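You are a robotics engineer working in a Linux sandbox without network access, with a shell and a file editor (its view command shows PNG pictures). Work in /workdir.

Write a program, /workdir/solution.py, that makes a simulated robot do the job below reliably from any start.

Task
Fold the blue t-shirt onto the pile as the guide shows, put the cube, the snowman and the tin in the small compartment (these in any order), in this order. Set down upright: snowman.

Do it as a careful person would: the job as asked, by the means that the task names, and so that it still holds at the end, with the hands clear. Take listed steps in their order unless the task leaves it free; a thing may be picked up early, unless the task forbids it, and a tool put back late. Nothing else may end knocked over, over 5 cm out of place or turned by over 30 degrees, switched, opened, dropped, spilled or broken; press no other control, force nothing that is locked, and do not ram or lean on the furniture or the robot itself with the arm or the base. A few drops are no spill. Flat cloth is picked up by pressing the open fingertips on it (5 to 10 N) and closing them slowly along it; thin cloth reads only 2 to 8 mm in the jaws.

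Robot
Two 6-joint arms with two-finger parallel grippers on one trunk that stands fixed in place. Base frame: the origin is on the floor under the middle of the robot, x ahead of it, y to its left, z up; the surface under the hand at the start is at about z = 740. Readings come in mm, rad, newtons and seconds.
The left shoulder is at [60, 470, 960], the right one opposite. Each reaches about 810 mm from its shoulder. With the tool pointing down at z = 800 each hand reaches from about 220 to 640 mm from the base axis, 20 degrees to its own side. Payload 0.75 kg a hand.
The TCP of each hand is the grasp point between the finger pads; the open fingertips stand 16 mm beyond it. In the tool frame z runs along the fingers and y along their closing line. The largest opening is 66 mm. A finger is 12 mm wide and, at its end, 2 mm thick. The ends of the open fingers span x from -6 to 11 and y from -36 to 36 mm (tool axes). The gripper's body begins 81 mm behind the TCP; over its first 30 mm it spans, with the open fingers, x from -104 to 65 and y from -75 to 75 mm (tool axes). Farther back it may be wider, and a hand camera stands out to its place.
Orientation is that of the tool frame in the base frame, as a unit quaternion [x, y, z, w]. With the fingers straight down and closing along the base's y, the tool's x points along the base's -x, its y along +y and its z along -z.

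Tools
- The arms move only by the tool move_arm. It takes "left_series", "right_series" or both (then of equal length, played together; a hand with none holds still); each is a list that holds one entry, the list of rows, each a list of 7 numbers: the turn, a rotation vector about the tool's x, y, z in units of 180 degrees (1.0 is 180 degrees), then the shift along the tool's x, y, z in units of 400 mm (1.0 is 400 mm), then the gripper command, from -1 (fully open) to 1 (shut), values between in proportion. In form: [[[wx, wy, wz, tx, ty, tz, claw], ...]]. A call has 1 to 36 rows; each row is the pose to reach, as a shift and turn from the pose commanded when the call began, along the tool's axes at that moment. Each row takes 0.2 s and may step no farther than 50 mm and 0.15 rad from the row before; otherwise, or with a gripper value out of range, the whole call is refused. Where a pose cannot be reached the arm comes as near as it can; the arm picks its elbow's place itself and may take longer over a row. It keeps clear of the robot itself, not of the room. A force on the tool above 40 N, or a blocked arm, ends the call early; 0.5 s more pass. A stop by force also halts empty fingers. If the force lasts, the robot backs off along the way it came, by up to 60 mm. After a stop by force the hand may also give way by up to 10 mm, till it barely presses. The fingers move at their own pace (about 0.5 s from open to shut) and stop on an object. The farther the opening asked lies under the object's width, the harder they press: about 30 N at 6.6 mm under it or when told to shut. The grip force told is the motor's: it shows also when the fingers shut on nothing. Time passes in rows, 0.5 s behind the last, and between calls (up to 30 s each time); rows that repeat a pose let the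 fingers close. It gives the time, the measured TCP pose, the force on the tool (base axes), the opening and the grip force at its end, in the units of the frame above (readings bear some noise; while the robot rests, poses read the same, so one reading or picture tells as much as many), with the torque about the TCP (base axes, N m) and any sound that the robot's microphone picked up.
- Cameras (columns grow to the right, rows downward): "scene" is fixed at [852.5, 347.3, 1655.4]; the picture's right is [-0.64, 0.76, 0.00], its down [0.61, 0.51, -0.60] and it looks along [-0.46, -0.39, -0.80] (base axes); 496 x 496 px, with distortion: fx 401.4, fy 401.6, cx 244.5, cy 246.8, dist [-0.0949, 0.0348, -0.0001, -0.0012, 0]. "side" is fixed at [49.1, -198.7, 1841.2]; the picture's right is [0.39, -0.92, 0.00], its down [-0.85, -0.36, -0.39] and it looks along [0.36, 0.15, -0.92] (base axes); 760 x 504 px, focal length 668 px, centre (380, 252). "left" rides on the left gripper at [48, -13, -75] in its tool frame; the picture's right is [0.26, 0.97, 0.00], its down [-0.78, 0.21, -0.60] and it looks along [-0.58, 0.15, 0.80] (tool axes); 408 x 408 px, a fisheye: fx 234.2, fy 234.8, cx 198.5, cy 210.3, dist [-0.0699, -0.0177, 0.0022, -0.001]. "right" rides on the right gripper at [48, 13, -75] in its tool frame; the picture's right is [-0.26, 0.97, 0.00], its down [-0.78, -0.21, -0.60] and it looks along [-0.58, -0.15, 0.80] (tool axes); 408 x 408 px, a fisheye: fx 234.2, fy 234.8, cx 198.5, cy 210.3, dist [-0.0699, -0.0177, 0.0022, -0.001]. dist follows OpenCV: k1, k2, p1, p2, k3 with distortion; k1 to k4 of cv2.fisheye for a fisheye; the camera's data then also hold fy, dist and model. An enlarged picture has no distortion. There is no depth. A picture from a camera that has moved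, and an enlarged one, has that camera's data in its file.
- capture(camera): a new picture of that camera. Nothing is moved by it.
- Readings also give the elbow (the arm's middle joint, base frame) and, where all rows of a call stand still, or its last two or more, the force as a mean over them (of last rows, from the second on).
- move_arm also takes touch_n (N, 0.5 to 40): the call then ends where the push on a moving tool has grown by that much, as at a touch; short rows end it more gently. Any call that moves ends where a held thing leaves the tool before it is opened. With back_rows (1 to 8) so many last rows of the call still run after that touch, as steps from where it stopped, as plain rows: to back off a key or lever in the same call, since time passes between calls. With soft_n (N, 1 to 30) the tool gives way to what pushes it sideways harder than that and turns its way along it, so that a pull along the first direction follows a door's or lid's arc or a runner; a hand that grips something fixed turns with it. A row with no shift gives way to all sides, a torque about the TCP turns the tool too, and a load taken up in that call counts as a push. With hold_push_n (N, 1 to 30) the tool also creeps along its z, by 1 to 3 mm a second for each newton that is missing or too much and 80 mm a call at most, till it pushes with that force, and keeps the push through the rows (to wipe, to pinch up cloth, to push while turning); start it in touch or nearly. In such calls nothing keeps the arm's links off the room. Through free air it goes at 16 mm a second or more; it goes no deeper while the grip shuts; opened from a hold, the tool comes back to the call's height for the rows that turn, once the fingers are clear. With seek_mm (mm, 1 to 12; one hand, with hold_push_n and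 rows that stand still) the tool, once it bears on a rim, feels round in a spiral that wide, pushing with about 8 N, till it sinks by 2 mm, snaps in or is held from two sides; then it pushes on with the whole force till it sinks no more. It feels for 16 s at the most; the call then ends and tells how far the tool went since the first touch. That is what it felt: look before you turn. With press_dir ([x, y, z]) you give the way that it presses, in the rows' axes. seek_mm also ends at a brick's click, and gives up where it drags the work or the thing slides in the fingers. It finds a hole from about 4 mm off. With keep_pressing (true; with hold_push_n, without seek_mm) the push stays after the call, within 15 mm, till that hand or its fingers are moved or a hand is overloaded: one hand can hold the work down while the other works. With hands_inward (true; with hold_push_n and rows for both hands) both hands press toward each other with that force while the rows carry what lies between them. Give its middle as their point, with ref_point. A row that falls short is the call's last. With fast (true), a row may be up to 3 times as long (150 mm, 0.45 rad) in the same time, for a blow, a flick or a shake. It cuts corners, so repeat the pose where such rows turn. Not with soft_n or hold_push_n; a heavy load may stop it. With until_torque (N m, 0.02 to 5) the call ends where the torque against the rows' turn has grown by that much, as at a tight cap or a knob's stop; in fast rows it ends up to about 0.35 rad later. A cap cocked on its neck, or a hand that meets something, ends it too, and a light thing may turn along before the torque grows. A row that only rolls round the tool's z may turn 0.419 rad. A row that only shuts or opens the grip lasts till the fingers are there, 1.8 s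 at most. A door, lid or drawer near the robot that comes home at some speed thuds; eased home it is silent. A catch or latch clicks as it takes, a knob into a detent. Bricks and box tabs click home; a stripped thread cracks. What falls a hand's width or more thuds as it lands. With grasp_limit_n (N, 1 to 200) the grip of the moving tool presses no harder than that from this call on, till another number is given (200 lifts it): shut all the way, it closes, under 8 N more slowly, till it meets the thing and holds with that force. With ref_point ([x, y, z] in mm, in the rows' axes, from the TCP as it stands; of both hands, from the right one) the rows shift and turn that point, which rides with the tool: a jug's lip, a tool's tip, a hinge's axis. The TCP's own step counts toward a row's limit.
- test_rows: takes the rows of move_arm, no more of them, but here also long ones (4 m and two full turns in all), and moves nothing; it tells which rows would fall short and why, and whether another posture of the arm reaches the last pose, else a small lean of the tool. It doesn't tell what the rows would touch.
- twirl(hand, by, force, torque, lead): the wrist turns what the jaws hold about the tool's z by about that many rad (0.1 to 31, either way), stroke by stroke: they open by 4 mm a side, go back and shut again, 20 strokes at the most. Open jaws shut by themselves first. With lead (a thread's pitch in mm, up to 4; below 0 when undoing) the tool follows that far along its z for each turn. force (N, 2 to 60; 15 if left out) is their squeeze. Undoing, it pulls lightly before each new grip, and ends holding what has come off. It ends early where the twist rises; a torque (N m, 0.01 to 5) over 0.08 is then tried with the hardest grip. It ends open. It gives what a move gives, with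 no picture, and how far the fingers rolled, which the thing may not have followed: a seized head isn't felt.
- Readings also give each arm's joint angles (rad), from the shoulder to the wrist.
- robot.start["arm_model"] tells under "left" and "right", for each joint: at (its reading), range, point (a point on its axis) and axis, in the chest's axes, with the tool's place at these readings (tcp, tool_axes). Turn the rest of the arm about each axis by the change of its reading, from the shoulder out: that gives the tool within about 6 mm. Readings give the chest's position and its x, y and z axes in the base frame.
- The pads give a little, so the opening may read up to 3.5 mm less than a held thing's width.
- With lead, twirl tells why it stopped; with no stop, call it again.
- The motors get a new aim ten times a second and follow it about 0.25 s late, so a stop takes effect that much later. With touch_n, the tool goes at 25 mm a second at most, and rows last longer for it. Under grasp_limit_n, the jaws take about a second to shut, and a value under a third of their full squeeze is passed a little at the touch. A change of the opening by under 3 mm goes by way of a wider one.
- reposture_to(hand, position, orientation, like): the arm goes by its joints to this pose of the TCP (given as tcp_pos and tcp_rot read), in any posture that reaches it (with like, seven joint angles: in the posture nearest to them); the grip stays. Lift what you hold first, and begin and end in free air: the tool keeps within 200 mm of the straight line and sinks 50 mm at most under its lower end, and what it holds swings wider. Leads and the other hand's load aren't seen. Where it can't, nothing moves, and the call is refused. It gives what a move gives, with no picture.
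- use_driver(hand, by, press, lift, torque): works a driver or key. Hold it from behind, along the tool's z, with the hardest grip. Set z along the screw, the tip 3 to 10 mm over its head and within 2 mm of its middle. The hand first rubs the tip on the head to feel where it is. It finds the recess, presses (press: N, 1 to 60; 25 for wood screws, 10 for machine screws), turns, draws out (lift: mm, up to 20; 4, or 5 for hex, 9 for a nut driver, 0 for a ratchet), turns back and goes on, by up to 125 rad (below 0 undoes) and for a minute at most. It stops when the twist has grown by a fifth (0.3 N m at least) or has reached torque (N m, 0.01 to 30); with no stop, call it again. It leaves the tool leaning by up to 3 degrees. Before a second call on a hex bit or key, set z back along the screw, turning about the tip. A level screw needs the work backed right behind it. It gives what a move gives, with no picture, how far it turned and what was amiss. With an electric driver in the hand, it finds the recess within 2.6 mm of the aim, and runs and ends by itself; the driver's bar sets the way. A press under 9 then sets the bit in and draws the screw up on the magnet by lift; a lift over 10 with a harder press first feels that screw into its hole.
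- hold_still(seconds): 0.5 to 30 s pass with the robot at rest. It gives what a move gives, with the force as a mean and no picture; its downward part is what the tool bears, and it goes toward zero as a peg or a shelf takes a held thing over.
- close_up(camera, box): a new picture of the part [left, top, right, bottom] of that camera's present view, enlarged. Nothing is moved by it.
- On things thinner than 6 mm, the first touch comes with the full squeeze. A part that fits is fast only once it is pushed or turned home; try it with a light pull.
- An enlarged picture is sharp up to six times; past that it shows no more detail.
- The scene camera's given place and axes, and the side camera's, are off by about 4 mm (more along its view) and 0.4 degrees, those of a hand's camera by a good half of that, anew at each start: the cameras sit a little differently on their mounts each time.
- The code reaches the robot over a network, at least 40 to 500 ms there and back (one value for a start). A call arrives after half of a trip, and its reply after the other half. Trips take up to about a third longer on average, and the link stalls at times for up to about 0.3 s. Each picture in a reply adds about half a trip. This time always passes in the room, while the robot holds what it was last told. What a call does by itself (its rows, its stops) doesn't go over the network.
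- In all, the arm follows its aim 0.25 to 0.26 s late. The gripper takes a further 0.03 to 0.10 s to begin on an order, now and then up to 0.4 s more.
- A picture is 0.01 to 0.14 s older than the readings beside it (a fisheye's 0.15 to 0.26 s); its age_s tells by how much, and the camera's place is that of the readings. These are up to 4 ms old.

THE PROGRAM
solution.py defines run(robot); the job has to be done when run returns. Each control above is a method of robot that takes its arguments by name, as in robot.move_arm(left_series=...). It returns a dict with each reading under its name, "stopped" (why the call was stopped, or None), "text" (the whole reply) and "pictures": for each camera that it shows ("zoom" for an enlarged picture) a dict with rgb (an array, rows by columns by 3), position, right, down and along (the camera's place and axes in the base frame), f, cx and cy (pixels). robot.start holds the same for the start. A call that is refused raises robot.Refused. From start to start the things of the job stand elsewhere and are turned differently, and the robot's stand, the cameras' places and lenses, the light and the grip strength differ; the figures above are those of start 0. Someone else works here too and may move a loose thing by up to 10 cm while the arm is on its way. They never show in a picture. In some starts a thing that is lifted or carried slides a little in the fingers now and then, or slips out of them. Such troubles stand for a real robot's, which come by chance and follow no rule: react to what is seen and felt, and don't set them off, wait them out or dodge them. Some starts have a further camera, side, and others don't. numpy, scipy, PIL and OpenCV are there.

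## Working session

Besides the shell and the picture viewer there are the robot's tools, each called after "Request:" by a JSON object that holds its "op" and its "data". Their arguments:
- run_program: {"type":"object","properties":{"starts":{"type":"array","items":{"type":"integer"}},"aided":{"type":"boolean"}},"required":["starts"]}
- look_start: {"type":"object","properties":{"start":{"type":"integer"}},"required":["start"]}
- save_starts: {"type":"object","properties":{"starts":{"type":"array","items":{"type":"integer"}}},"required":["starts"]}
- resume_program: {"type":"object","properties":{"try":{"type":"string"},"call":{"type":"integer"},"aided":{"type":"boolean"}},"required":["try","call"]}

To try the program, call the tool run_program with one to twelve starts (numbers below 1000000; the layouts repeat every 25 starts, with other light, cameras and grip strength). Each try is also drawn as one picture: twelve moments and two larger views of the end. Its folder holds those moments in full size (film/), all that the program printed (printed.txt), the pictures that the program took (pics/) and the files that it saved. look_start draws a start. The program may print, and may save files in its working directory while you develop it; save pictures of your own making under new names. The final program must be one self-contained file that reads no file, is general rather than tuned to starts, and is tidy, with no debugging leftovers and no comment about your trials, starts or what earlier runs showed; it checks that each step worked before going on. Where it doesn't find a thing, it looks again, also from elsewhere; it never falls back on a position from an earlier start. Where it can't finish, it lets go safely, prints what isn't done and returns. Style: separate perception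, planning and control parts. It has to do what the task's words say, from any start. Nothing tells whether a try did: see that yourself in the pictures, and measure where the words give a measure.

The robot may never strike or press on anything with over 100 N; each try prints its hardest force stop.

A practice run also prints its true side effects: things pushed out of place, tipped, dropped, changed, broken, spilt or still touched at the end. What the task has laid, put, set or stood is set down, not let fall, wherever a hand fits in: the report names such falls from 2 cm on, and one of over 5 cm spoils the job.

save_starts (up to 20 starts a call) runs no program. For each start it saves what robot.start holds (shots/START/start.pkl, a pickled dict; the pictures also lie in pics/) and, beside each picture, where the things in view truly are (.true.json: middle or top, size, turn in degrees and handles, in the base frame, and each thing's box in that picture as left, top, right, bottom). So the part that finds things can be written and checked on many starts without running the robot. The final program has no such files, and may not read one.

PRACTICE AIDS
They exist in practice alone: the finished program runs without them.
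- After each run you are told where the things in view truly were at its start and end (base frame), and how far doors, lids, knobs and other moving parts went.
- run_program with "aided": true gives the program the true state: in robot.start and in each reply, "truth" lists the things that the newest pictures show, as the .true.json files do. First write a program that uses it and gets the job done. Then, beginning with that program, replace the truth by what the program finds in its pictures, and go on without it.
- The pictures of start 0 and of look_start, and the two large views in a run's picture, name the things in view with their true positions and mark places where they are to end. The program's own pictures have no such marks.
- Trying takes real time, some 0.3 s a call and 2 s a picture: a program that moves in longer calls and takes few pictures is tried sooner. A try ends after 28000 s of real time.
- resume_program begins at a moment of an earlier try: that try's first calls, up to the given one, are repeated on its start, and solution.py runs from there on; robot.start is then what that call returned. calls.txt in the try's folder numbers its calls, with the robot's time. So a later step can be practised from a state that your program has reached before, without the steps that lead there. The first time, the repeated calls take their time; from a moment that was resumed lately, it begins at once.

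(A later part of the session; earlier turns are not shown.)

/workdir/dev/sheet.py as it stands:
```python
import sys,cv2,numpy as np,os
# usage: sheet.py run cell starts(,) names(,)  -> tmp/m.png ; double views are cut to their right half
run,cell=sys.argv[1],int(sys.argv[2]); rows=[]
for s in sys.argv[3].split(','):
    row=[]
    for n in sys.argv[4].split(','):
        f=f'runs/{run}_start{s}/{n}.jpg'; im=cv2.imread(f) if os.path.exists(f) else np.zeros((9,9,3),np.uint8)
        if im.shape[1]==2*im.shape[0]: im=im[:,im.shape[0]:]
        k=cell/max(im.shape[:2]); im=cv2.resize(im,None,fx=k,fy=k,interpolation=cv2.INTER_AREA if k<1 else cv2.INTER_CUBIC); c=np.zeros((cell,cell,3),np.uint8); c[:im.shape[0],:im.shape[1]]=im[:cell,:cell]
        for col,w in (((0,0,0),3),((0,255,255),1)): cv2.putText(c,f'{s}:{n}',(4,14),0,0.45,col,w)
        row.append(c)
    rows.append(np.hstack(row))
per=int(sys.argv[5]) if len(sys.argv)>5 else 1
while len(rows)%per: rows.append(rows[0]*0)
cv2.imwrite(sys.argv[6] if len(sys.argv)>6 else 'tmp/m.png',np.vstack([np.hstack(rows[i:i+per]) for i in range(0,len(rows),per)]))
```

Request:
{"op": "run_program", "data": {"starts": [3,20,22,28,45,47,53,70,72,78,95,97], "aided": true}}

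```text
start 3: the program ran to its end; ended at 103 s after 64 calls; force stops 0; side effects: gt tee is still touched; picture: runs/014_start3/film.png
truly, at the start (base frame, mm): blue baby t-shirt middle [404.0, -33.0, 760.0], its own corners (two of the hem, then the upper outer ends) [[361.0, -9.0, 741.0], [392.0, -15.0, 742.0], [343.0, 1.0, 743.0], [432.0, -88.0, 741.0]], the middle of its top edge [414.0, 36.0, 742.0], 28% lying open; cube middle [403.0, 265.0, 758.0], turned 93.0 degrees; small compartment top [555.0, -360.0, 744.0], turned -85.0 degrees; snowman middle [402.0, 355.0, 771.0], turned 91.0 degrees; tin middle [314.0, 231.0, 752.0], turned 147.0 degrees; folded teal baby t-shirt middle [393.0, -378.0, 774.0], turned -84.0 degrees; folded red baby t-shirt middle [403.0, -371.0, 754.0], turned -87.0 degrees; brown gift hamper middle [441.0, -369.0, 752.0], turned -85.0 degrees; folding guide middle [758.0, -106.0, 873.0], turned -98.0 degrees
truly, at the end (base frame, mm): blue baby t-shirt middle [442.0, 6.0, 743.0], its own corners (two of the hem, then the upper outer ends) [[279.0, -122.0, 747.0], [257.0, 118.0, 742.0], [506.0, 218.0, 747.0], [522.0, -143.0, 741.0]], the middle of its top edge [591.0, 24.0, 742.0], 97% lying open; cube middle [403.0, 265.0, 758.0], turned 93.0 degrees; small compartment top [555.0, -360.0, 744.0], turned -85.0 degrees; snowman middle [402.0, 355.0, 771.0], turned 91.0 degrees; tin middle [314.0, 231.0, 752.0], turned 147.0 degrees; folding guide middle [758.0, -106.0, 873.0], turned -98.0 degrees

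start 20: the program ran to its end; ended at 197 s after 113 calls; force stops 0; side effects: gt tee is still touched; picture: runs/014_start20/film.png
truly, at the start (base frame, mm): blue baby t-shirt middle [393.0, -76.0, 760.0], its own corners (two of the hem, then the upper outer ends) [[347.0, -58.0, 741.0], [379.0, -59.0, 742.0], [329.0, -50.0, 743.0], [428.0, -127.0, 741.0]], the middle of its top edge [395.0, -6.0, 742.0], 28% lying open; cube middle [380.0, 339.0, 758.0], turned -122.0 degrees; small compartment top [647.0, -418.0, 744.0], turned -94.0 degrees; snowman middle [547.0, 331.0, 771.0], turned 51.0 degrees; tin middle [518.0, 245.0, 752.0], turned -132.0 degrees; folded teal baby t-shirt middle [484.0, -412.0, 774.0], turned -93.0 degrees; folded red baby t-shirt middle [493.0, -412.0, 754.0], turned -96.0 degrees; brown gift hamper middle [533.0, -410.0, 752.0], turned -94.0 degrees; folding guide middle [750.0, 15.0, 873.0], turned -93.0 degrees
truly, at the end (base frame, mm): blue baby t-shirt middle [431.0, 13.0, 747.0], its own corners (two of the hem, then the upper outer ends) [[267.0, -37.0, 759.0], [258.0, 44.0, 766.0], [501.0, -2.0, 750.0], [515.0, 28.0, 769.0]], the middle of its top edge [583.0, 32.0, 742.0], 56% lying open; cube middle [380.0, 339.0, 758.0], turned -122.0 degrees; small compartment top [647.0, -418.0, 744.0], turned -94.0 degrees; snowman middle [547.0, 331.0, 771.0], turned 51.0 degrees; tin middle [518.0, 245.0, 752.0], turned -132.0 degrees; folded red baby t-shirt middle [493.0, -412.0, 754.0], turned -96.0 degrees; folded teal baby t-shirt middle [484.0, -412.0, 774.0], turned -93.0 degrees; brown gift hamper middle [533.0, -410.0, 752.0], turned -94.0 degrees

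start 22: the program ran to its end; ended at 259 s after 150 calls; force stops 0; side effects: gt box was pushed out of place; gt tee is still touched; picture: runs/014_start22/film.png
truly, at the start (base frame, mm): blue baby t-shirt middle [345.0, -30.0, 760.0], its own corners (two of the hem, then the upper outer ends) [[296.0, -26.0, 741.0], [327.0, -18.0, 742.0], [276.0, -24.0, 743.0], [393.0, -69.0, 741.0]], the middle of its top edge [326.0, 37.0, 742.0], 28% lying open; cube middle [456.0, 418.0, 758.0], turned -3.0 degrees; small compartment top [563.0, -358.0, 744.0], turned -75.0 degrees; snowman middle [324.0, 251.0, 771.0], turned 14.0 degrees; tin middle [450.0, 270.0, 752.0], turned 132.0 degrees
truly, at the end (base frame, mm): blue baby t-shirt middle [329.0, 7.0, 751.0], its own corners (two of the hem, then the upper outer ends) [[259.0, -80.0, 754.0], [242.0, 95.0, 752.0], [327.0, -16.0, 758.0], [335.0, -19.0, 745.0]], the middle of its top edge [244.0, 16.0, 748.0], 34% lying open; cube middle [456.0, 418.0, 758.0], turned -3.0 degrees; small compartment top [248.0, -223.0, 744.0], turned 89.0 degrees; snowman middle [324.0, 251.0, 771.0], turned 14.0 degrees; tin middle [450.0, 270.0, 752.0], turned 132.0 degrees; brown gift hamper middle [362.0, -226.0, 752.0], turned 89.0 degrees; folded teal baby t-shirt middle [410.0, -222.0, 774.0], turned 90.0 degrees; folded red baby t-shirt middle [402.0, -224.0, 754.0], turned 87.0 degrees

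start 28: the program ran to its end; ended at 267 s after 155 calls; force stops 0; side effects: none; picture: runs/014_start28/film.png
truly, at the start (base frame, mm): blue baby t-shirt middle [404.0, -33.0, 760.0], its own corners (two of the hem, then the upper outer ends) [[361.0, -9.0, 741.0], [392.0, -15.0, 742.0], [343.0, 1.0, 743.0], [432.0, -88.0, 741.0]], the middle of its top edge [414.0, 36.0, 742.0], 28% lying open; cube middle [403.0, 265.0, 758.0], turned 93.0 degrees; small compartment top [555.0, -360.0, 744.0], turned -85.0 degrees; snowman middle [402.0, 355.0, 771.0], turned 91.0 degrees; tin middle [314.0, 231.0, 752.0], turned 147.0 degrees; folded teal baby t-shirt middle [393.0, -378.0, 774.0], turned -84.0 degrees; folded red baby t-shirt middle [403.0, -371.0, 754.0], turned -87.0 degrees; brown gift hamper middle [441.0, -369.0, 752.0], turned -85.0 degrees; folding guide middle [758.0, -106.0, 873.0], turned -98.0 degrees
truly, at the end (base frame, mm): blue baby t-shirt middle [378.0, -381.0, 795.0], its own corners (two of the hem, then the upper outer ends) [[459.0, -310.0, 801.0], [462.0, -463.0, 802.0], [368.0, -376.0, 796.0], [373.0, -367.0, 789.0]], the middle of its top edge [457.0, -385.0, 790.0], 32% lying open; cube middle [403.0, 265.0, 758.0], turned 93.0 degrees; small compartment top [561.0, -371.0, 744.0], turned -86.0 degrees; snowman middle [402.0, 355.0, 771.0], turned 91.0 degrees; tin middle [318.0, 249.0, 752.0], turned 152.0 degrees; folded teal baby t-shirt middle [399.0, -387.0, 774.0], turned -86.0 degrees; folded red baby t-shirt middle [409.0, -381.0, 754.0], turned -88.0 degrees; brown gift hamper middle [447.0, -379.0, 752.0], turned -86.0 degrees; folding guide middle [758.0, -106.0, 873.0], turned -98.0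 degrees

start 45: the program ran to its end; ended at 135 s after 83 calls; force stops 0; side effects: none; picture: runs/014_start45/film.png
truly, at the start (base frame, mm): blue baby t-shirt middle [393.0, -76.0, 760.0], its own corners (two of the hem, then the upper outer ends) [[347.0, -58.0, 741.0], [379.0, -59.0, 742.0], [329.0, -50.0, 743.0], [428.0, -127.0, 741.0]], the middle of its top edge [395.0, -6.0, 742.0], 28% lying open; cube middle [380.0, 339.0, 758.0], turned -122.0 degrees; small compartment top [647.0, -418.0, 744.0], turned -94.0 degrees; snowman middle [547.0, 331.0, 771.0], turned 51.0 degrees; tin middle [518.0, 245.0, 752.0], turned -132.0 degrees; folded teal baby t-shirt middle [484.0, -412.0, 774.0], turned -93.0 degrees; folded red baby t-shirt middle [493.0, -412.0, 754.0], turned -96.0 degrees
truly, at the end (base frame, mm): blue baby t-shirt middle [433.0, 4.0, 743.0], its own corners (two of the hem, then the upper outer ends) [[272.0, -138.0, 742.0], [248.0, 114.0, 747.0], [498.0, 214.0, 744.0], [535.0, -191.0, 747.0]], the middle of its top edge [584.0, 22.0, 742.0], 98% lying open; cube middle [380.0, 339.0, 758.0], turned -122.0 degrees; small compartment top [647.0, -418.0, 744.0], turned -94.0 degrees; snowman middle [547.0, 331.0, 771.0], turned 51.0 degrees; tin middle [518.0, 245.0, 752.0], turned -132.0 degrees; folding guide middle [750.0, 15.0, 873.0], turned -93.0 degrees

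start 47: the program ran to its end; ended at 203 s after 111 calls; force stops 0; side effects: gt tee is still touched; picture: runs/014_start47/film.png
truly, at the start (base frame, mm): blue baby t-shirt middle [345.0, -30.0, 760.0], its own corners (two of the hem, then the upper outer ends) [[296.0, -26.0, 741.0], [327.0, -18.0, 742.0], [276.0, -24.0, 743.0], [393.0, -68.0, 741.0]], the middle of its top edge [326.0, 37.0, 742.0], 28% lying open; cube middle [456.0, 418.0, 758.0], turned -3.0 degrees; small compartment top [563.0, -358.0, 744.0], turned -75.0 degrees; snowman middle [324.0, 251.0, 771.0], turned 14.0 degrees; tin middle [450.0, 270.0, 752.0], turned 132.0 degrees; folded teal baby t-shirt middle [408.0, -406.0, 774.0], turned -74.0 degrees; folded red baby t-shirt middle [415.0, -394.0, 754.0], turned -76.0 degrees; brown gift hamper middle [453.0, -388.0, 752.0], turned -75.0 degrees
truly, at the end (base frame, mm): blue baby t-shirt middle [418.0, 13.0, 748.0], its own corners (two of the hem, then the upper outer ends) [[247.0, -30.0, 756.0], [253.0, 45.0, 769.0], [494.0, -11.0, 756.0], [508.0, 37.0, 762.0]], the middle of its top edge [574.0, 22.0, 742.0], 52% lying open; cube middle [456.0, 418.0, 758.0], turned -3.0 degrees; small compartment top [563.0, -358.0, 744.0], turned -75.0 degrees; snowman middle [324.0, 251.0, 771.0], turned 14.0 degrees; tin middle [450.0, 270.0, 752.0], turned 132.0 degrees; folded red baby t-shirt middle [415.0, -394.0, 754.0], turned -76.0 degrees; folded teal baby t-shirt middle [408.0, -406.0, 774.0], turned -74.0 degrees; brown gift hamper middle [453.0, -388.0, 752.0], turned -75.0 degrees

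start 53: the program ran to its end; ended at 186 s after 121 calls; force stops 0; side effects: gt box was pushed out of place; picture: runs/014_start53/film.png
truly, at the start (base frame, mm): blue baby t-shirt middle [404.0, -33.0, 760.0], its own corners (two of the hem, then the upper outer ends) [[361.0, -9.0, 741.0], [392.0, -15.0, 742.0], [343.0, 1.0, 743.0], [432.0, -88.0, 741.0]], the middle of its top edge [414.0, 36.0, 742.0], 28% lying open; cube middle [403.0, 265.0, 758.0], turned 93.0 degrees; small compartment top [555.0, -360.0, 744.0], turned -85.0 degrees; snowman middle [402.0, 355.0, 771.0], turned 91.0 degrees; tin middle [314.0, 231.0, 752.0], turned 147.0 degrees; folded teal baby t-shirt middle [393.0, -378.0, 774.0], turned -84.0 degrees; folded red baby t-shirt middle [403.0, -371.0, 754.0], turned -87.0 degrees; brown gift hamper middle [441.0, -369.0, 752.0], turned -85.0 degrees
truly, at the end (base frame, mm): blue baby t-shirt middle [342.0, -1.0, 751.0], its own corners (two of the hem, then the upper outer ends) [[261.0, -85.0, 755.0], [263.0, 92.0, 756.0], [333.0, -22.0, 754.0], [340.0, -3.0, 745.0]], the middle of its top edge [259.0, 12.0, 748.0], 34% lying open; cube middle [403.0, 265.0, 758.0], turned 93.0 degrees; small compartment top [287.0, -379.0, 744.0], turned 89.0 degrees; snowman middle [402.0, 355.0, 771.0], turned 91.0 degrees; tin middle [322.0, 242.0, 752.0], turned 157.0 degrees; folded teal baby t-shirt middle [450.0, -377.0, 774.0], turned 90.0 degrees; folded red baby t-shirt middle [442.0, -380.0, 754.0], turned 87.0 degrees; brown gift hamper middle [401.0, -381.0, 752.0], turned 89.0 degrees

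start 70: the program ran to its end; ended at 302 s after 183 calls; force stops 0; side effects: gt box was pushed out of place; picture: runs/014_start70/film.png
truly, at the start (base frame, mm): blue baby t-shirt middle [393.0, -76.0, 760.0], its own corners (two of the hem, then the upper outer ends) [[347.0, -58.0, 741.0], [379.0, -59.0, 742.0], [329.0, -50.0, 743.0], [428.0, -127.0, 741.0]], the middle of its top edge [395.0, -6.0, 742.0], 28% lying open; cube middle [380.0, 339.0, 758.0], turned -122.0 degrees; small compartment top [646.0, -419.0, 744.0], turned -94.0 degrees; snowman middle [547.0, 331.0, 771.0], turned 51.0 degrees; tin middle [518.0, 245.0, 752.0], turned -132.0 degrees
truly, at the end (base frame, mm): blue baby t-shirt middle [340.0, -15.0, 751.0], its own corners (two of the hem, then the upper outer ends) [[267.0, -103.0, 756.0], [259.0, 73.0, 756.0], [332.0, -43.0, 756.0], [328.0, -30.0, 745.0]], the middle of its top edge [255.0, -9.0, 748.0], 33% lying open; cube middle [380.0, 339.0, 758.0], turned -122.0 degrees; small compartment top [255.0, -245.0, 744.0], turned 89.0 degrees; snowman middle [547.0, 331.0, 771.0], turned 51.0 degrees; tin middle [518.0, 245.0, 752.0], turned -132.0 degrees; brown gift hamper middle [369.0, -247.0, 752.0], turned 89.0 degrees; folded teal baby t-shirt middle [419.0, -242.0, 774.0], turned 91.0 degrees; folded red baby t-shirt middle [411.0, -245.0, 754.0], turned 88.0 degrees

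start 72: the program ran to its end; ended at 323 s after 168 calls; force stops 0; side effects: none; picture: runs/014_start72/film.png
truly, at the start (base frame, mm): blue baby t-shirt middle [345.0, -30.0, 760.0], its own corners (two of the hem, then the upper outer ends) [[296.0, -26.0, 741.0], [327.0, -18.0, 742.0], [276.0, -24.0, 743.0], [393.0, -69.0, 741.0]], the middle of its top edge [326.0, 37.0, 742.0], 28% lying open; cube middle [456.0, 418.0, 758.0], turned -3.0 degrees; small compartment top [563.0, -358.0, 744.0], turned -75.0 degrees; snowman middle [324.0, 251.0, 771.0], turned 14.0 degrees; tin middle [450.0, 270.0, 752.0], turned 132.0 degrees; folded teal baby t-shirt middle [408.0, -406.0, 774.0], turned -74.0 degrees; folded red baby t-shirt middle [415.0, -394.0, 754.0], turned -76.0 degrees; brown gift hamper middle [453.0, -388.0, 752.0], turned -75.0 degrees
truly, at the end (base frame, mm): blue baby t-shirt middle [391.0, -3.0, 748.0], its own corners (two of the hem, then the upper outer ends) [[305.0, -202.0, 749.0], [403.0, -32.0, 742.0], [404.0, 198.0, 756.0], [522.0, -121.0, 744.0]], the middle of its top edge [462.0, 90.0, 742.0], 52% lying open; cube middle [456.0, 418.0, 758.0], turned -3.0 degrees; small compartment top [563.0, -358.0, 744.0], turned -75.0 degrees; snowman middle [324.0, 251.0, 771.0], turned 14.0 degrees; tin middle [450.0, 270.0, 752.0], turned 132.0 degrees

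start 78: the program ran to its end; ended at 220 s after 118 calls; force stops 0; side effects: none; picture: runs/014_start78/film.png
truly, at the start (base frame, mm): blue baby t-shirt middle [404.0, -33.0, 760.0], its own corners (two of the hem, then the upper outer ends) [[361.0, -9.0, 741.0], [392.0, -15.0, 742.0], [343.0, 1.0, 743.0], [432.0, -88.0, 741.0]], the middle of its top edge [414.0, 36.0, 742.0], 28% lying open; cube middle [403.0, 265.0, 758.0], turned 93.0 degrees; small compartment top [555.0, -360.0, 744.0], turned -85.0 degrees; snowman middle [402.0, 355.0, 771.0], turned 91.0 degrees; tin middle [314.0, 231.0, 752.0], turned 147.0 degrees; folded teal baby t-shirt middle [393.0, -378.0, 774.0], turned -84.0 degrees; folded red baby t-shirt middle [403.0, -371.0, 754.0], turned -87.0 degrees; brown gift hamper middle [441.0, -369.0, 752.0], turned -85.0 degrees
truly, at the end (base frame, mm): blue baby t-shirt middle [426.0, 1.0, 743.0], its own corners (two of the hem, then the upper outer ends) [[252.0, -133.0, 742.0], [244.0, 124.0, 749.0], [502.0, 200.0, 754.0], [517.0, -197.0, 749.0]], the middle of its top edge [581.0, 7.0, 742.0], 100% lying open; cube middle [403.0, 265.0, 758.0], turned 93.0 degrees; small compartment top [555.0, -360.0, 744.0], turned -85.0 degrees; snowman middle [402.0, 355.0, 771.0], turned 91.0 degrees; tin middle [326.0, 244.0, 752.0], turned 152.0 degrees; folding guide middle [758.0, -106.0, 873.0], turned -98.0 degrees; brown gift hamper middle [441.0, -369.0, 752.0], turned -85.0 degrees; folded red baby t-shirt middle [403.0, -371.0, 754.0], turned -87.0 degrees; folded teal baby t-shirt middle [393.0, -378.0, 774.0], turned -84.0 degrees

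start 95: the program ran to its end; ended at 209 s after 134 calls; force stops 0; side effects: none; picture: runs/014_start95/film.png
truly, at the start (base frame, mm): blue baby t-shirt middle [393.0, -76.0, 760.0], its own corners (two of the hem, then the upper outer ends) [[347.0, -58.0, 741.0], [379.0, -59.0, 742.0], [329.0, -50.0, 743.0], [428.0, -127.0, 741.0]], the middle of its top edge [395.0, -6.0, 742.0], 28% lying open; cube middle [380.0, 339.0, 758.0], turned -122.0 degrees; small compartment top [646.0, -419.0, 744.0], turned -94.0 degrees; snowman middle [547.0, 331.0, 771.0], turned 51.0 degrees; tin middle [518.0, 245.0, 752.0], turned -132.0 degrees; folded teal baby t-shirt middle [484.0, -412.0, 774.0], turned -93.0 degrees; folding guide middle [750.0, 15.0, 873.0], turned -93.0 degrees
truly, at the end (base frame, mm): blue baby t-shirt middle [429.0, 19.0, 743.0], its own corners (two of the hem, then the upper outer ends) [[256.0, -104.0, 755.0], [249.0, 144.0, 748.0], [503.0, 219.0, 741.0], [514.0, -179.0, 748.0]], the middle of its top edge [586.0, 23.0, 742.0], 98% lying open; cube middle [380.0, 339.0, 758.0], turned -122.0 degrees; small compartment top [646.0, -419.0, 744.0], turned -94.0 degrees; snowman middle [547.0, 331.0, 771.0], turned 51.0 degrees; tin middle [532.0, 238.0, 752.0], turned -129.0 degrees; folding guide middle [750.0, 15.0, 873.0], turned -93.0 degrees; folded red baby t-shirt middle [492.0, -412.0, 754.0], turned -96.0 degrees; folded teal baby t-shirt middle [484.0, -412.0, 774.0], turned -93.0 degrees; brown gift hamper middle [533.0, -410.0, 752.0], turned -94.0 degrees

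start 97: the program ran to its end; ended at 117 s after 86 calls; force stops 0; side effects: gt tee is still touched; picture: runs/014_start97/film.png
truly, at the start (base frame, mm): blue baby t-shirt middle [345.0, -30.0, 760.0], its own corners (two of the hem, then the upper outer ends) [[296.0, -26.0, 741.0], [327.0, -18.0, 742.0], [276.0, -24.0, 743.0], [393.0, -68.0, 741.0]], the middle of its top edge [326.0, 37.0, 742.0], 28% lying open; cube middle [456.0, 418.0, 758.0], turned -3.0 degrees; small compartment top [563.0, -358.0, 744.0], turned -75.0 degrees; snowman middle [324.0, 251.0, 771.0], turned 14.0 degrees; tin middle [450.0, 270.0, 752.0], turned 132.0 degrees
truly, at the end (base frame, mm): blue baby t-shirt middle [432.0, -16.0, 745.0], its own corners (two of the hem, then the upper outer ends) [[274.0, -143.0, 748.0], [248.0, 79.0, 756.0], [501.0, -6.0, 761.0], [529.0, -194.0, 748.0]], the middle of its top edge [583.0, 18.0, 742.0], 80% lying open; cube middle [456.0, 418.0, 758.0], turned -3.0 degrees; small compartment top [563.0, -358.0, 744.0], turned -75.0 degrees; snowman middle [324.0, 251.0, 771.0], turned 14.0 degrees; tin middle [450.0, 270.0, 752.0], turned 132.0 degrees; folding guide middle [803.0, -173.0, 873.0], turned -82.0 degrees; brown gift hamper middle [453.0, -388.0, 752.0], turned -75.0 degrees; folded red baby t-shirt middle [415.0, -394.0, 754.0], turned -76.0 degrees; folded teal baby t-shirt middle [408.0, -406.0, 774.0], turned -74.0 degrees
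```

```bash
cd /workdir; for s in 3 20 22 28 45 47 53 70 72 78 95 97; do echo "== $s: $(grep -h '^variants' runs/014_start$s/log.txt) $(grep -h '^hem\|^profile\|^HALT' runs/014_start$s/log.txt | sed 's/False False//; s/False True/C/' | tr '\n' ';' | cut -c1-420)"; tail -1 runs/014_start$s/log.txt >/dev/null; grep -h "Halted:\|Trouble:\|Error\|Refused:" runs/014_start$s/log.txt | cut -c1-260; done; python3 dev/sheet.py 014 230 3,20,22,28,45,47,53,70,72,78,95,97 top1,top2,top3,top4 2
```

```text
== 3: variants 0 0 0 0 hem  False False;hem [531, -60, 169, 253, 230] [1510, 2384] ;profile [[0, 7], [0, 29]];hem [281, -5, 3, 255, 335] [5209, 2884] C;
<run_path>.Halted: right hand out of reach, approached as far as the arm can: row 4 (row 4: the arm would meet the robot's body; short by 6.0 mm and 0.017 rad)
== 20: variants 1 1 0 0 hem  False False;hem [504, -44, 160, 250, 182] [4977, 1238] ;profile [[1, 51], [6, 7]];hem [512, -41, 179, 255, 220] [2249, 2911] ;profile [[0, 7], [0, 7]];hem [256, 2, 3, 255, 338] [4905, 3849] C;
<run_path>.Halted: left hand out of reach, approached as far as the arm can: row 4 (row 4: the arm would meet the robot's body; short by 6.0 mm and 0.017 rad)
== 22: variants 2 2 1 0 hem  False False;hem [510, -35, 174, 254, 197] [3519, 2544] ;profile [[0, 35], [10, 7]];hem [517, -43, 174, 256, 229] [2422, 2496] ;profile [[0, 17], [6, 25]];hem [248, 7, 2, 255, 336] [4781, 4206] C;
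<run_path>.Halted: left hand out of reach, approached as far as the arm can: row 2 (row 2: the arm would meet the robot's body; short by 15.0 mm and 0.0 rad)
== 28: variants 0 3 1 0 hem  False False;hem [517, -26, 177, 251, 228] [2812, 2838] ;profile [[0, 7], [4, 35]];hem [257, 4, 1, 257, 338] [4654, 4127] C;
== 45: variants 1 0 0 1 hem  False False;hem [515, -56, 167, 249, 185] [2762, 2539] ;profile [[0, 7], [7, 13]];hem [519, -33, 175, 252, 226] [2741, 2692] ;profile [[0, 7], [2, 35]];hem [258, 3, 3, 253, 335] [4791, 4119] C;
<run_path>.Halted: right hand out of reach, approached as far as the arm can: row 1 (row 1: the arm would meet the robot's body; short by 8.0 mm and 0.0 rad)
== 47: variants 2 1 0 1 hem  False False;hem [509, -41, 168, 258, 181] [2385, 2321] ;profile [[0, 7], [7, 11]];hem [508, -39, 173, 259, 223] [2964, 2731] ;profile [[0, 7], [0, 7]];hem [253, -4, 1, 257, 340] [4576, 3904] C;
<run_path>.Halted: left hand out of reach, approached as far as the arm can: row 1 (row 1: the arm would meet the robot's body; short by 10.0 mm and 0.0 rad)
== 53: variants 0 2 1 1 hem  False False;hem [503, -39, 179, 254, 228] [2653, 2330] ;profile [[0, 7], [0, 7]];hem [251, 10, 0, 256, 338] [4965, 4540] C;
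<run_path>.Trouble: the hamper's rim is not in sight
== 70: variants 1 3 1 1 hem  False False;hem [515, -60, 152, 252, 193] [5163, 662] ;hem [517, -43, 176, 253, 202] [2431, 2091] ;profile [[0, 7], [15, 9]];hem [519, -35, 173, 254, 230] [2627, 2762] ;profile [[0, 21], [3, 37]];hem [255, -5, 2, 257, 336] [4643, 4267] C;
<run_path>.Halted: left hand out of reach, approached as far as the arm can: row 1 (row 1: the arm would meet the robot's body; short by 11.0 mm and 0.0 rad)
== 72: variants 2 0 0 2 hem  False False;hem [505, -36, 163, 253, 175] [1459, 2793] ;profile [[2, 13], [1, 25]];hem [370, -11, 8, 249, 186] [2400, 3540] ;hem  C;hem [283, -19, 8, 245, 258] [5203, 2165] ;hem  False False;hem  False False;
== 78: variants 0 1 0 2 hem  False False;hem [526, -43, 172, 255, 240] [2950, 3533] ;profile [[0, 35], [8, 17]];hem [515, -8, 182, 258, 221] [2384, 2255] ;profile [[0, 7], [15, 7]];hem [530, -28, 176, 257, 227] [2607, 1883] ;profile [[0, 7], [1, 27]];hem [320, 62, 346, 257, 288] [2441, 4007] C;hem [254, -11, 1, 257, 343] [4185, 4932] C;
<run_path>.Halted: the left hand lost its hold
== 95: variants 1 2 1 2 hem  False False;hem [522, -58, 154, 253, 184] [3849, 1510] ;profile [[0, 47], [1, 25]];hem [267, 29, 351, 257, 315] [3180, 4036] ;hem  C;hem  C;hem  C;hem [250, 15, -1, 250, 342] [4655, 4547] C;
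<run_path>.Halted: the left hand lost its hold
== 97: variants 2 3 1 2 hem  False False;hem [516, -30, 175, 254, 194] [2616, 2372] ;profile [[0, 7], [12, 7]];hem [521, -21, 178, 256, 220] [2192, 3090] ;profile [[0, 7], [0, 7]];hem [251, -4, 3, 256, 339] [5216, 4083] C;
<run_path>.Halted: the left hand lost its hold
```

View /workdir/tmp/m.png

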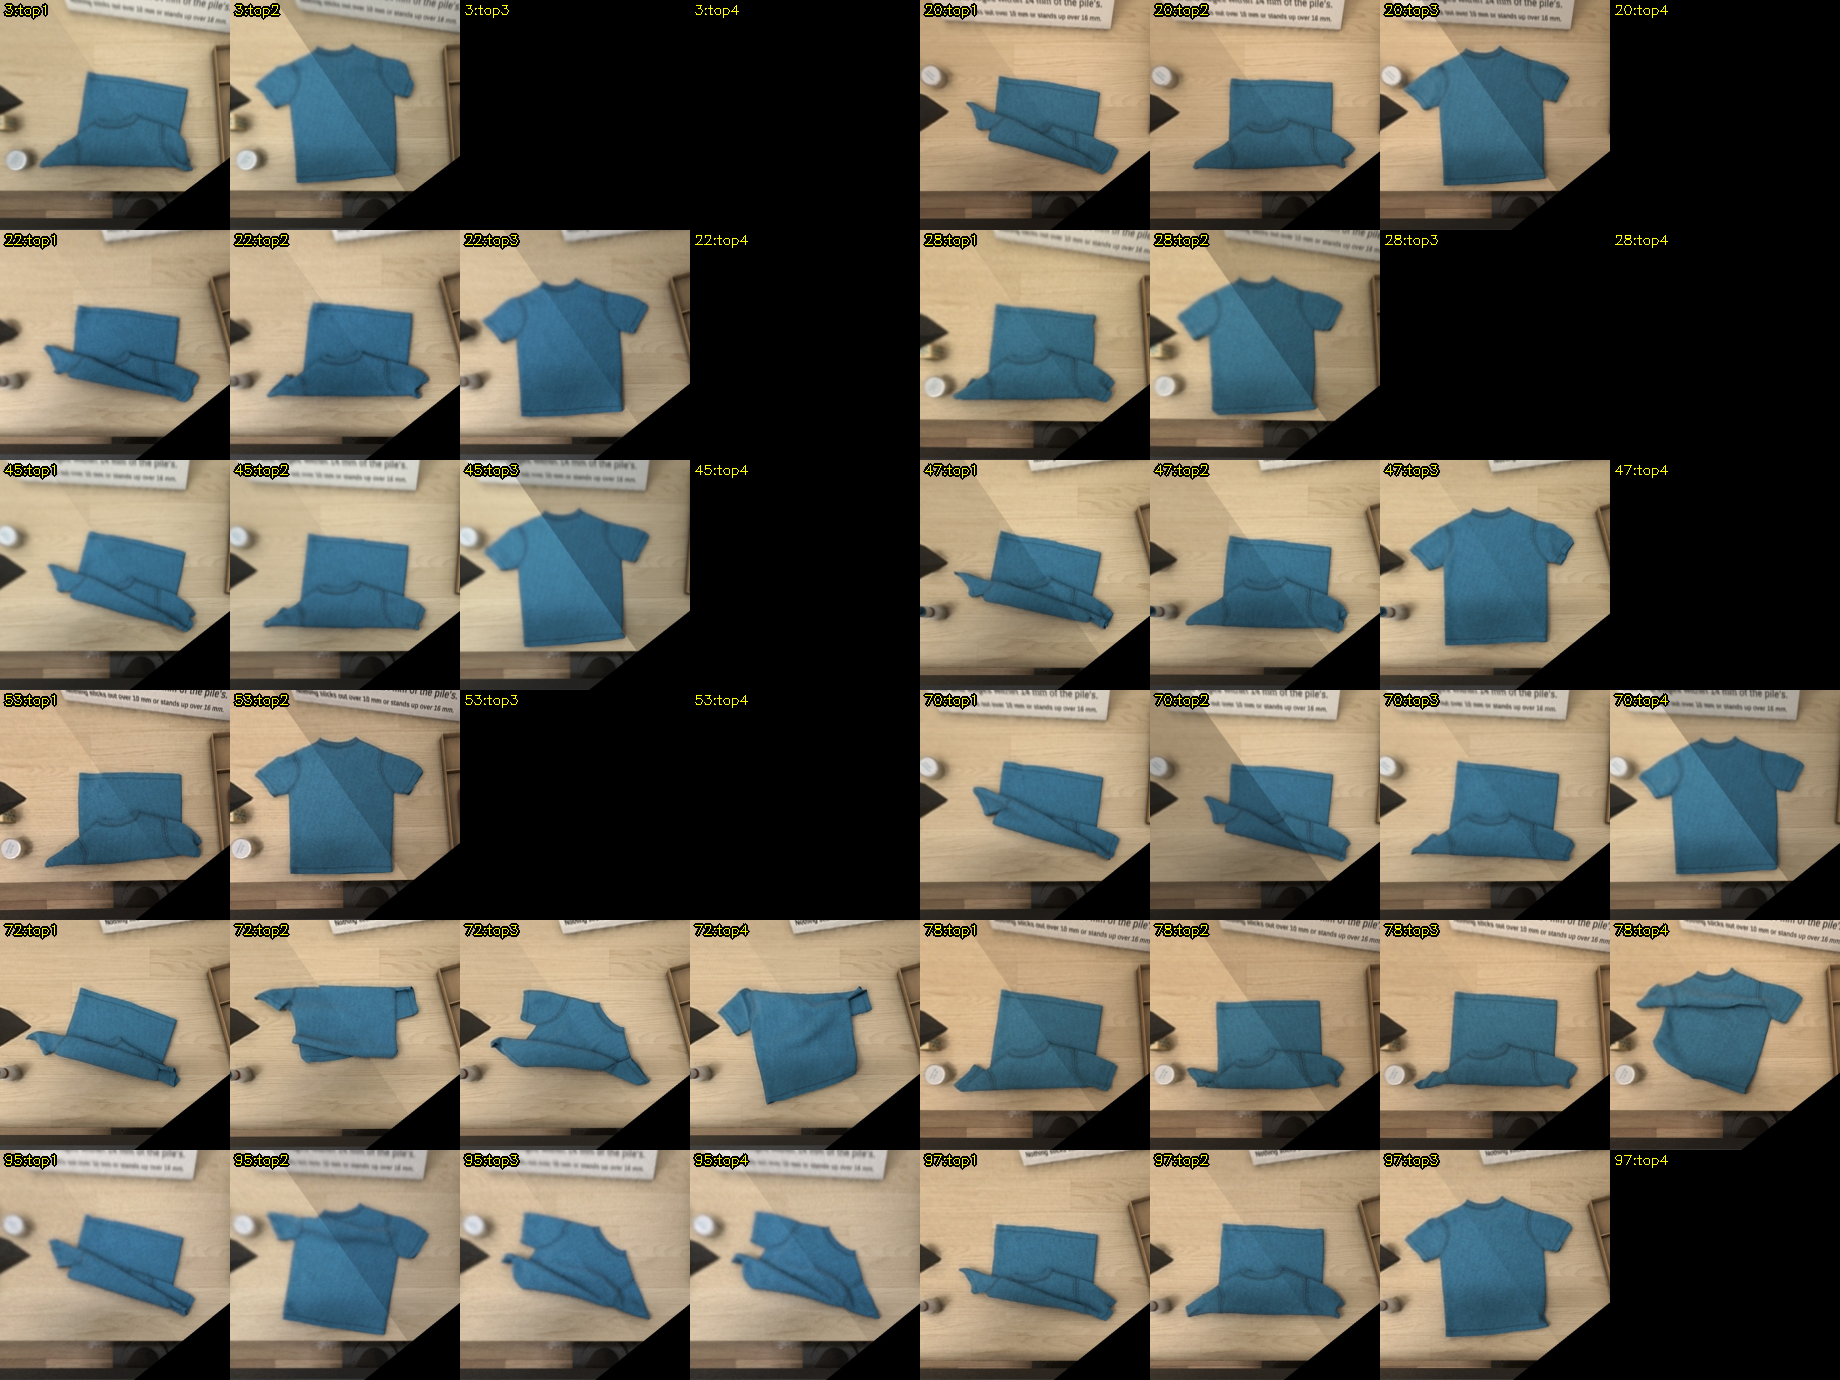

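```bash
cd /workdir; python3 dev/sheet.py 014 300 20,22,28,47,53,70,97 side1,side2,half 2; for s in 28 22; do grep -A40 "side1" runs/014_start$s/log.txt | cut -c1-330 | sed 's/q=\[[^]]*\]//g; s/rot=\[[^]]*\]//g'; done; for s in 78 95 97 3 45; do echo == $s; grep "pinch\|folded" runs/014_start$s/log.txt | tail -2 | cut -c1-330; done
```

```text
[76 t=118.7 real=651] side1 area=74196 hem=[[267, -116, 748], [259, 104, 762]] sl=[[504, -1, 762], [533, -170, 747]] neck=[583, 37, 742] open=0.79 top=767.0
[79 t=126.3 real=670] pinch True yaw1/lean22 | r aim=[513, -171, 742] d=[5.3, -4.3, 4.7]  F=[-7, -5, 8] gap=1.8 
[80 t=129.5 real=694] folded | r aim=[509, 23, 757] d=[4.6, 3.5, 12.9]  F=[1, 1, 1] gap=1.8 
[84 t=137.6 real=715] pinch False yaw1/lean20 | r aim=[283, -106, 742] d=[1.2, -6.2, 3.9]  F=[-8, -18, 21] gap=0.0 
[85 t=140.0 real=724] folded | r aim=[282, -51, 751] d=[0.7, -1.5, 2.8]  F=[-4, -9, 2] gap=0.0 
[92 t=145.7 real=745] side2 area=54139 hem=[[259, -30, 748], [261, 108, 762]] sl=[[503, -5, 753], [525, 53, 761]] neck=[583, 38, 742] open=0.59 top=768.0
sides [[-75, 95], [-76, 91], [-79, 89], [-79, 88], [-78, 84], [-75, 83], [-78, 83], [-78, 85]]
[96 t=156.6 real=780] pinch True yaw-55/lean20 yaw60/lean30 | l aim=[564, 77, 745] d=[2.5, 4.1, 5.1]  F=[8, -5, 5] gap=3.1  | r aim=[565, -55, 746] d=[6.2, -4.7, 6.1]  F=[10, 6, 2] gap=2.0 
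[97 t=161.0 real=828] length | l aim=[285, 78, 760] d=[0.6, -0.2, 0.9]  F=[1, -1, 3] gap=2.9  | r aim=[282, -54, 760] d=[-0.2, 1.7, 2.2]  F=[-3, -3, 3] gap=1.8 
[107 t=169.2 real=860] half area=26868 hem=[[259, -41, 751], [259, 111, 755]] sl=[[336, 6, 758], [346, 14, 745]] neck=[270, 35, 746] open=0.32 top=785.0
size [-1, 164, -99, 93]
[111 t=175.7 real=866] ham0 [443, -389] 3.5 c=0.18
[114 t=184.3 real=875] rim | r aim=[513, -385, 751] d=[-1.1, -0.4, -1.1]  F=[-3, 0, 4] gap=2.4 
[115 t=191.0 real=889] slid | r aim=[335, -389, 752] d=[-2.4, 0.4, -0.4]  F=[2, 2, -5] gap=2.4 
[119 t=197.2 real=898] ham1 [408, -393] 179.3 c=0.16
[122 t=204.8 real=908] rim | r aim=[338, -392, 751] d=[-2.7, 0.2, -0.8]  F=[-3, -1, 11] gap=2.4 
[123 t=208.2 real=916] slid | r aim=[295, -218, 752] d=[3.0, 1.0, -0.5]  F=[-3, -4, 0] gap=2.4 
[127 t=213.8 real=924] ham2 [373, -222] 179.0 c=0.15
pile [-45, -10, 1, 163, 157]
[131 t=223.3 real=959] pinch True yaw-89/lean25 yaw96/lean30 | l aim=[292, 67, 745] d=[-5.3, -5.2, 5.8]  F=[-6, 3, 12] gap=8.1  | r aim=[293, -49, 746] d=[-5.0, 7.7, 8.5]  F=[-6, -5, 14] gap=3.3 
room [15, 44] r [119, 162]
[134 t=229.8 real=1050] over hem=[[492, -249, 935], [492, -117, 925]] sl=[[496, -204, 840], [480, -214, 844]] neck=[472, -187, 920] open=0.14 top=943.0 | l aim=[493, -155, 925] d=[1.5, 0.6, 2.6]  F=[-5, 5, 2] gap=4.4  | r aim=[493, -271, 925] d=[-0.7, 6.4, 5.1] 
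[137 t=232.8 real=1096] laid | l aim=[378, -155, 798] d=[3.4, -3.3, 7.3]  F=[-4, 8, 3] gap=4.4  | r aim=[378, -271, 798] d=[-1.2, 0.4, 0.9]  F=[-2, -2, 8] gap=3.1 
[144 t=243.0 real=1130] ham3 [375, -217] 177.7 c=0.16
blue [-10, 7, -1, 165, 188]
{'name': 'blue baby t-shirt', 'centre': [438.0, -203.0, 796.0], 'corners': [[354.0, -117.0, 787.0], [354.0, -293.0, 794.0], [500.0, -290.0, 799.0], [509.0, -115.0, 799.0]], 'top_z': 823.0, 'own_corners': [[356.0, -261.0, 803.0], [362.0, -117.0, 803.0], [448.0, -208.0, 796.0], [442.0, -218.0, 789.0]], 'lies_open': 0.32, 'neck': [
[149 t=250.9 real=1152] rim | r aim=[305, -214, 751] d=[-3.7, -0.7, -1.3]  F=[0, -1, 4] gap=2.4 
[151 t=260.2 real=1201] slid | r aim=[513, -385, 752] d=[0.7, 2.3, 2.9]  F=[-8, -2, 2] gap=2.4 
[155 t=266.8 real=1210] ham4 [448, -399] 3.1 c=0.17
[94 t=152.1 real=829] side1 area=72596 hem=[[253, -126, 744], [238, 74, 755]] sl=[[498, -22, 756], [522, -181, 747]] neck=[569, 33, 742] open=0.77 top=763.0
[97 t=160.1 real=844] pinch True yaw2/lean22 | r aim=[506, -161, 742] d=[3.1, -6.0, -0.7]  F=[-6, -4, 6] gap=2.2 
[98 t=163.4 real=868] folded | r aim=[498, 31, 757] d=[0.5, 0.1, 0.7]  F=[2, 0, 1] gap=2.2 
[102 t=171.4 real=885] pinch False yaw2/lean20 | r aim=[277, -106, 742] d=[-0.0, -4.7, -1.5]  F=[-4, -12, 11] gap=0.0 
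[103 t=174.1 real=888] folded | r aim=[274, -43, 751] d=[0.6, -1.9, 1.0]  F=[-3, -7, 3] gap=0.0 
[110 t=179.8 real=899] side2 area=54370 hem=[[248, -67, 750], [238, 74, 755]] sl=[[499, -18, 752], [512, 37, 760]] neck=[571, 35, 742] open=0.58 top=763.0
sides [[-94, 89], [-87, 86], [-83, 84], [-81, 83], [-79, 82], [-77, 83], [-77, 84], [-78, 86]]
[114 t=191.1 real=923] pinch True yaw-56/lean15 yaw64/lean30 | l aim=[553, 91, 744] d=[2.4, 5.3, 1.9]  F=[8, -5, 2] gap=2.5  | r aim=[553, -42, 746] d=[2.8, -5.2, 1.2]  F=[9, 4, 2] gap=2.5 
[115 t=195.7 real=979] length | l aim=[266, 73, 760] d=[-0.6, 2.1, -3.1]  F=[1, 0, 2] gap=2.4  | r aim=[282, -58, 760] d=[-0.3, 1.1, 0.2]  F=[-2, -1, 2] gap=2.2 
[125 t=204.3 real=1011] half area=27766 hem=[[258, -85, 753], [242, 95, 752]] sl=[[327, -16, 758], [335, -20, 745]] neck=[244, 16, 748] open=0.34 top=779.0
size [-5, 162, -104, 106]
[129 t=211.2 real=1019] ham0 [462, -391] 15.0 c=0.15
[132 t=219.1 real=1027] rim | r aim=[530, -373, 751] d=[0.0, -0.4, -0.5]  F=[3, 1, 4] gap=2.4 
[133 t=225.6 real=1040] slid | r aim=[335, -391, 752] d=[-1.0, -0.0, -0.3]  F=[3, 2, -6] gap=2.4 
[137 t=231.6 real=1047] ham1 [409, -406] 180.0 c=0.16
[140 t=240.0 real=1055] rim | r aim=[339, -406, 751] d=[-1.8, -1.3, -1.8]  F=[1, -1, 3] gap=2.4 
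[141 t=243.5 real=1061] slid | r aim=[295, -229, 752] d=[1.7, -0.3, -1.6]  F=[-3, -4, 0] gap=2.4 
[145 t=249.1 real=1068] ham2 [361, -229] 178.3 c=0.16
pile [-54, -14, 1, 162, 160]
Traceback (most recent call last):
  File "solution.py", line 1304, in run
    try: main(robot)
         ~~~~^^^^^^^
  File "solution.py", line 1447, in main
    s.centre_on_sides(s.u.min()+25,s.u.max()-45); rig.travel(left=Step([400,200,950],tool(-40,20))); transfer(rig,s,Frame(P.frame.origin+3*P.frame.along,P.frame.angle),over,carry)
                                                                                                     ~~~~~~~~^^^^^^^^^^^^^^^^^^^^^^^^^^^^^^^^^^^^^^^^^^^^^^^^^^^^^^^^^^^^^^^^^^^^^^
  File "solution.py", line 1408, in transfer
    pinch(rig,grips,hover=35); scene_shot(rig,'t_pinch',at(F.world(pivot+sense*90,0),760),150)
    ~~~~~^^^^^^^^^^^^^^^^^^^^
  File "solution.py", line 1278, in g
    r=f(rig,*a,**k); after(rig,r,*a); return r
  File "solution.py", line 1109, in pinch
    rig.move(False, **steps)
    ~~~~~~~~^^^^^^^^^^^^^^^^
  File "solution.py", line 953, in move
    rows = rows[self.play(rows[:self.CALL_ROWS]):]
                ~~~~~~~~~^^^^^^^^^^^^^^^^^^^^^^^
  File "solution.py", line 1052, in play
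    raise Halted(f"the {lost[0].name} hand lost its hold" if lost else stopped or short.group(0))
<run_path>.Halted: left hand out of reach, approached as far as the arm can: row 2 (row 2: the arm would meet the robot's body; short by 15.0 mm and 0.0 rad)

== 78
[116 t=215.2 real=1145] pinch False yaw1/lean22 yaw1/lean15 | l aim=[493, 173, 742] d=[3.0, 5.6, 1.6] rot=[0.2, -0.3, 0.4] F=[-5, 4, 7] gap=1.4 q=[26, 42, 90, 30, 40, 11] | r aim=[281, 108, 742] d=[-3.9, -0.1, 3.5] rot=[-0.1, 0.2, 0.5] F=[4, 10, 2] gap=0.0 q=[68, 62, 47, 6, 61, 63]
    rig.move(**steps); log(rig,'folded',*grips)
== 95
[132 t=204.2 real=1054] pinch True yaw-1/lean22 | l aim=[488, 196, 742] d=[8.1, 7.0, 4.0] rot=[0.2, -0.7, 0.7] F=[-4, 4, 9] gap=1.5 q=[23, 42, 90, 30, 41, 6]
    rig.move(**steps); log(rig,'folded',*grips)
== 97
[84 t=113.1 real=647] pinch True yaw3/lean22 | l aim=[473, 197, 742] d=[5.2, 4.3, 3.6] rot=[-0.1, -0.4, 0.4] F=[-4, 4, 10] gap=0.3 q=[26, 41, 92, 29, 41, 3]
    rig.move(**steps); log(rig,'folded',*grips)
== 3
    pinch(rig,grips); steps={}
  File "solution.py", line 1109, in pinch
== 45
    pinch(rig,grips); steps={}
  File "solution.py", line 1101, in pinch
```

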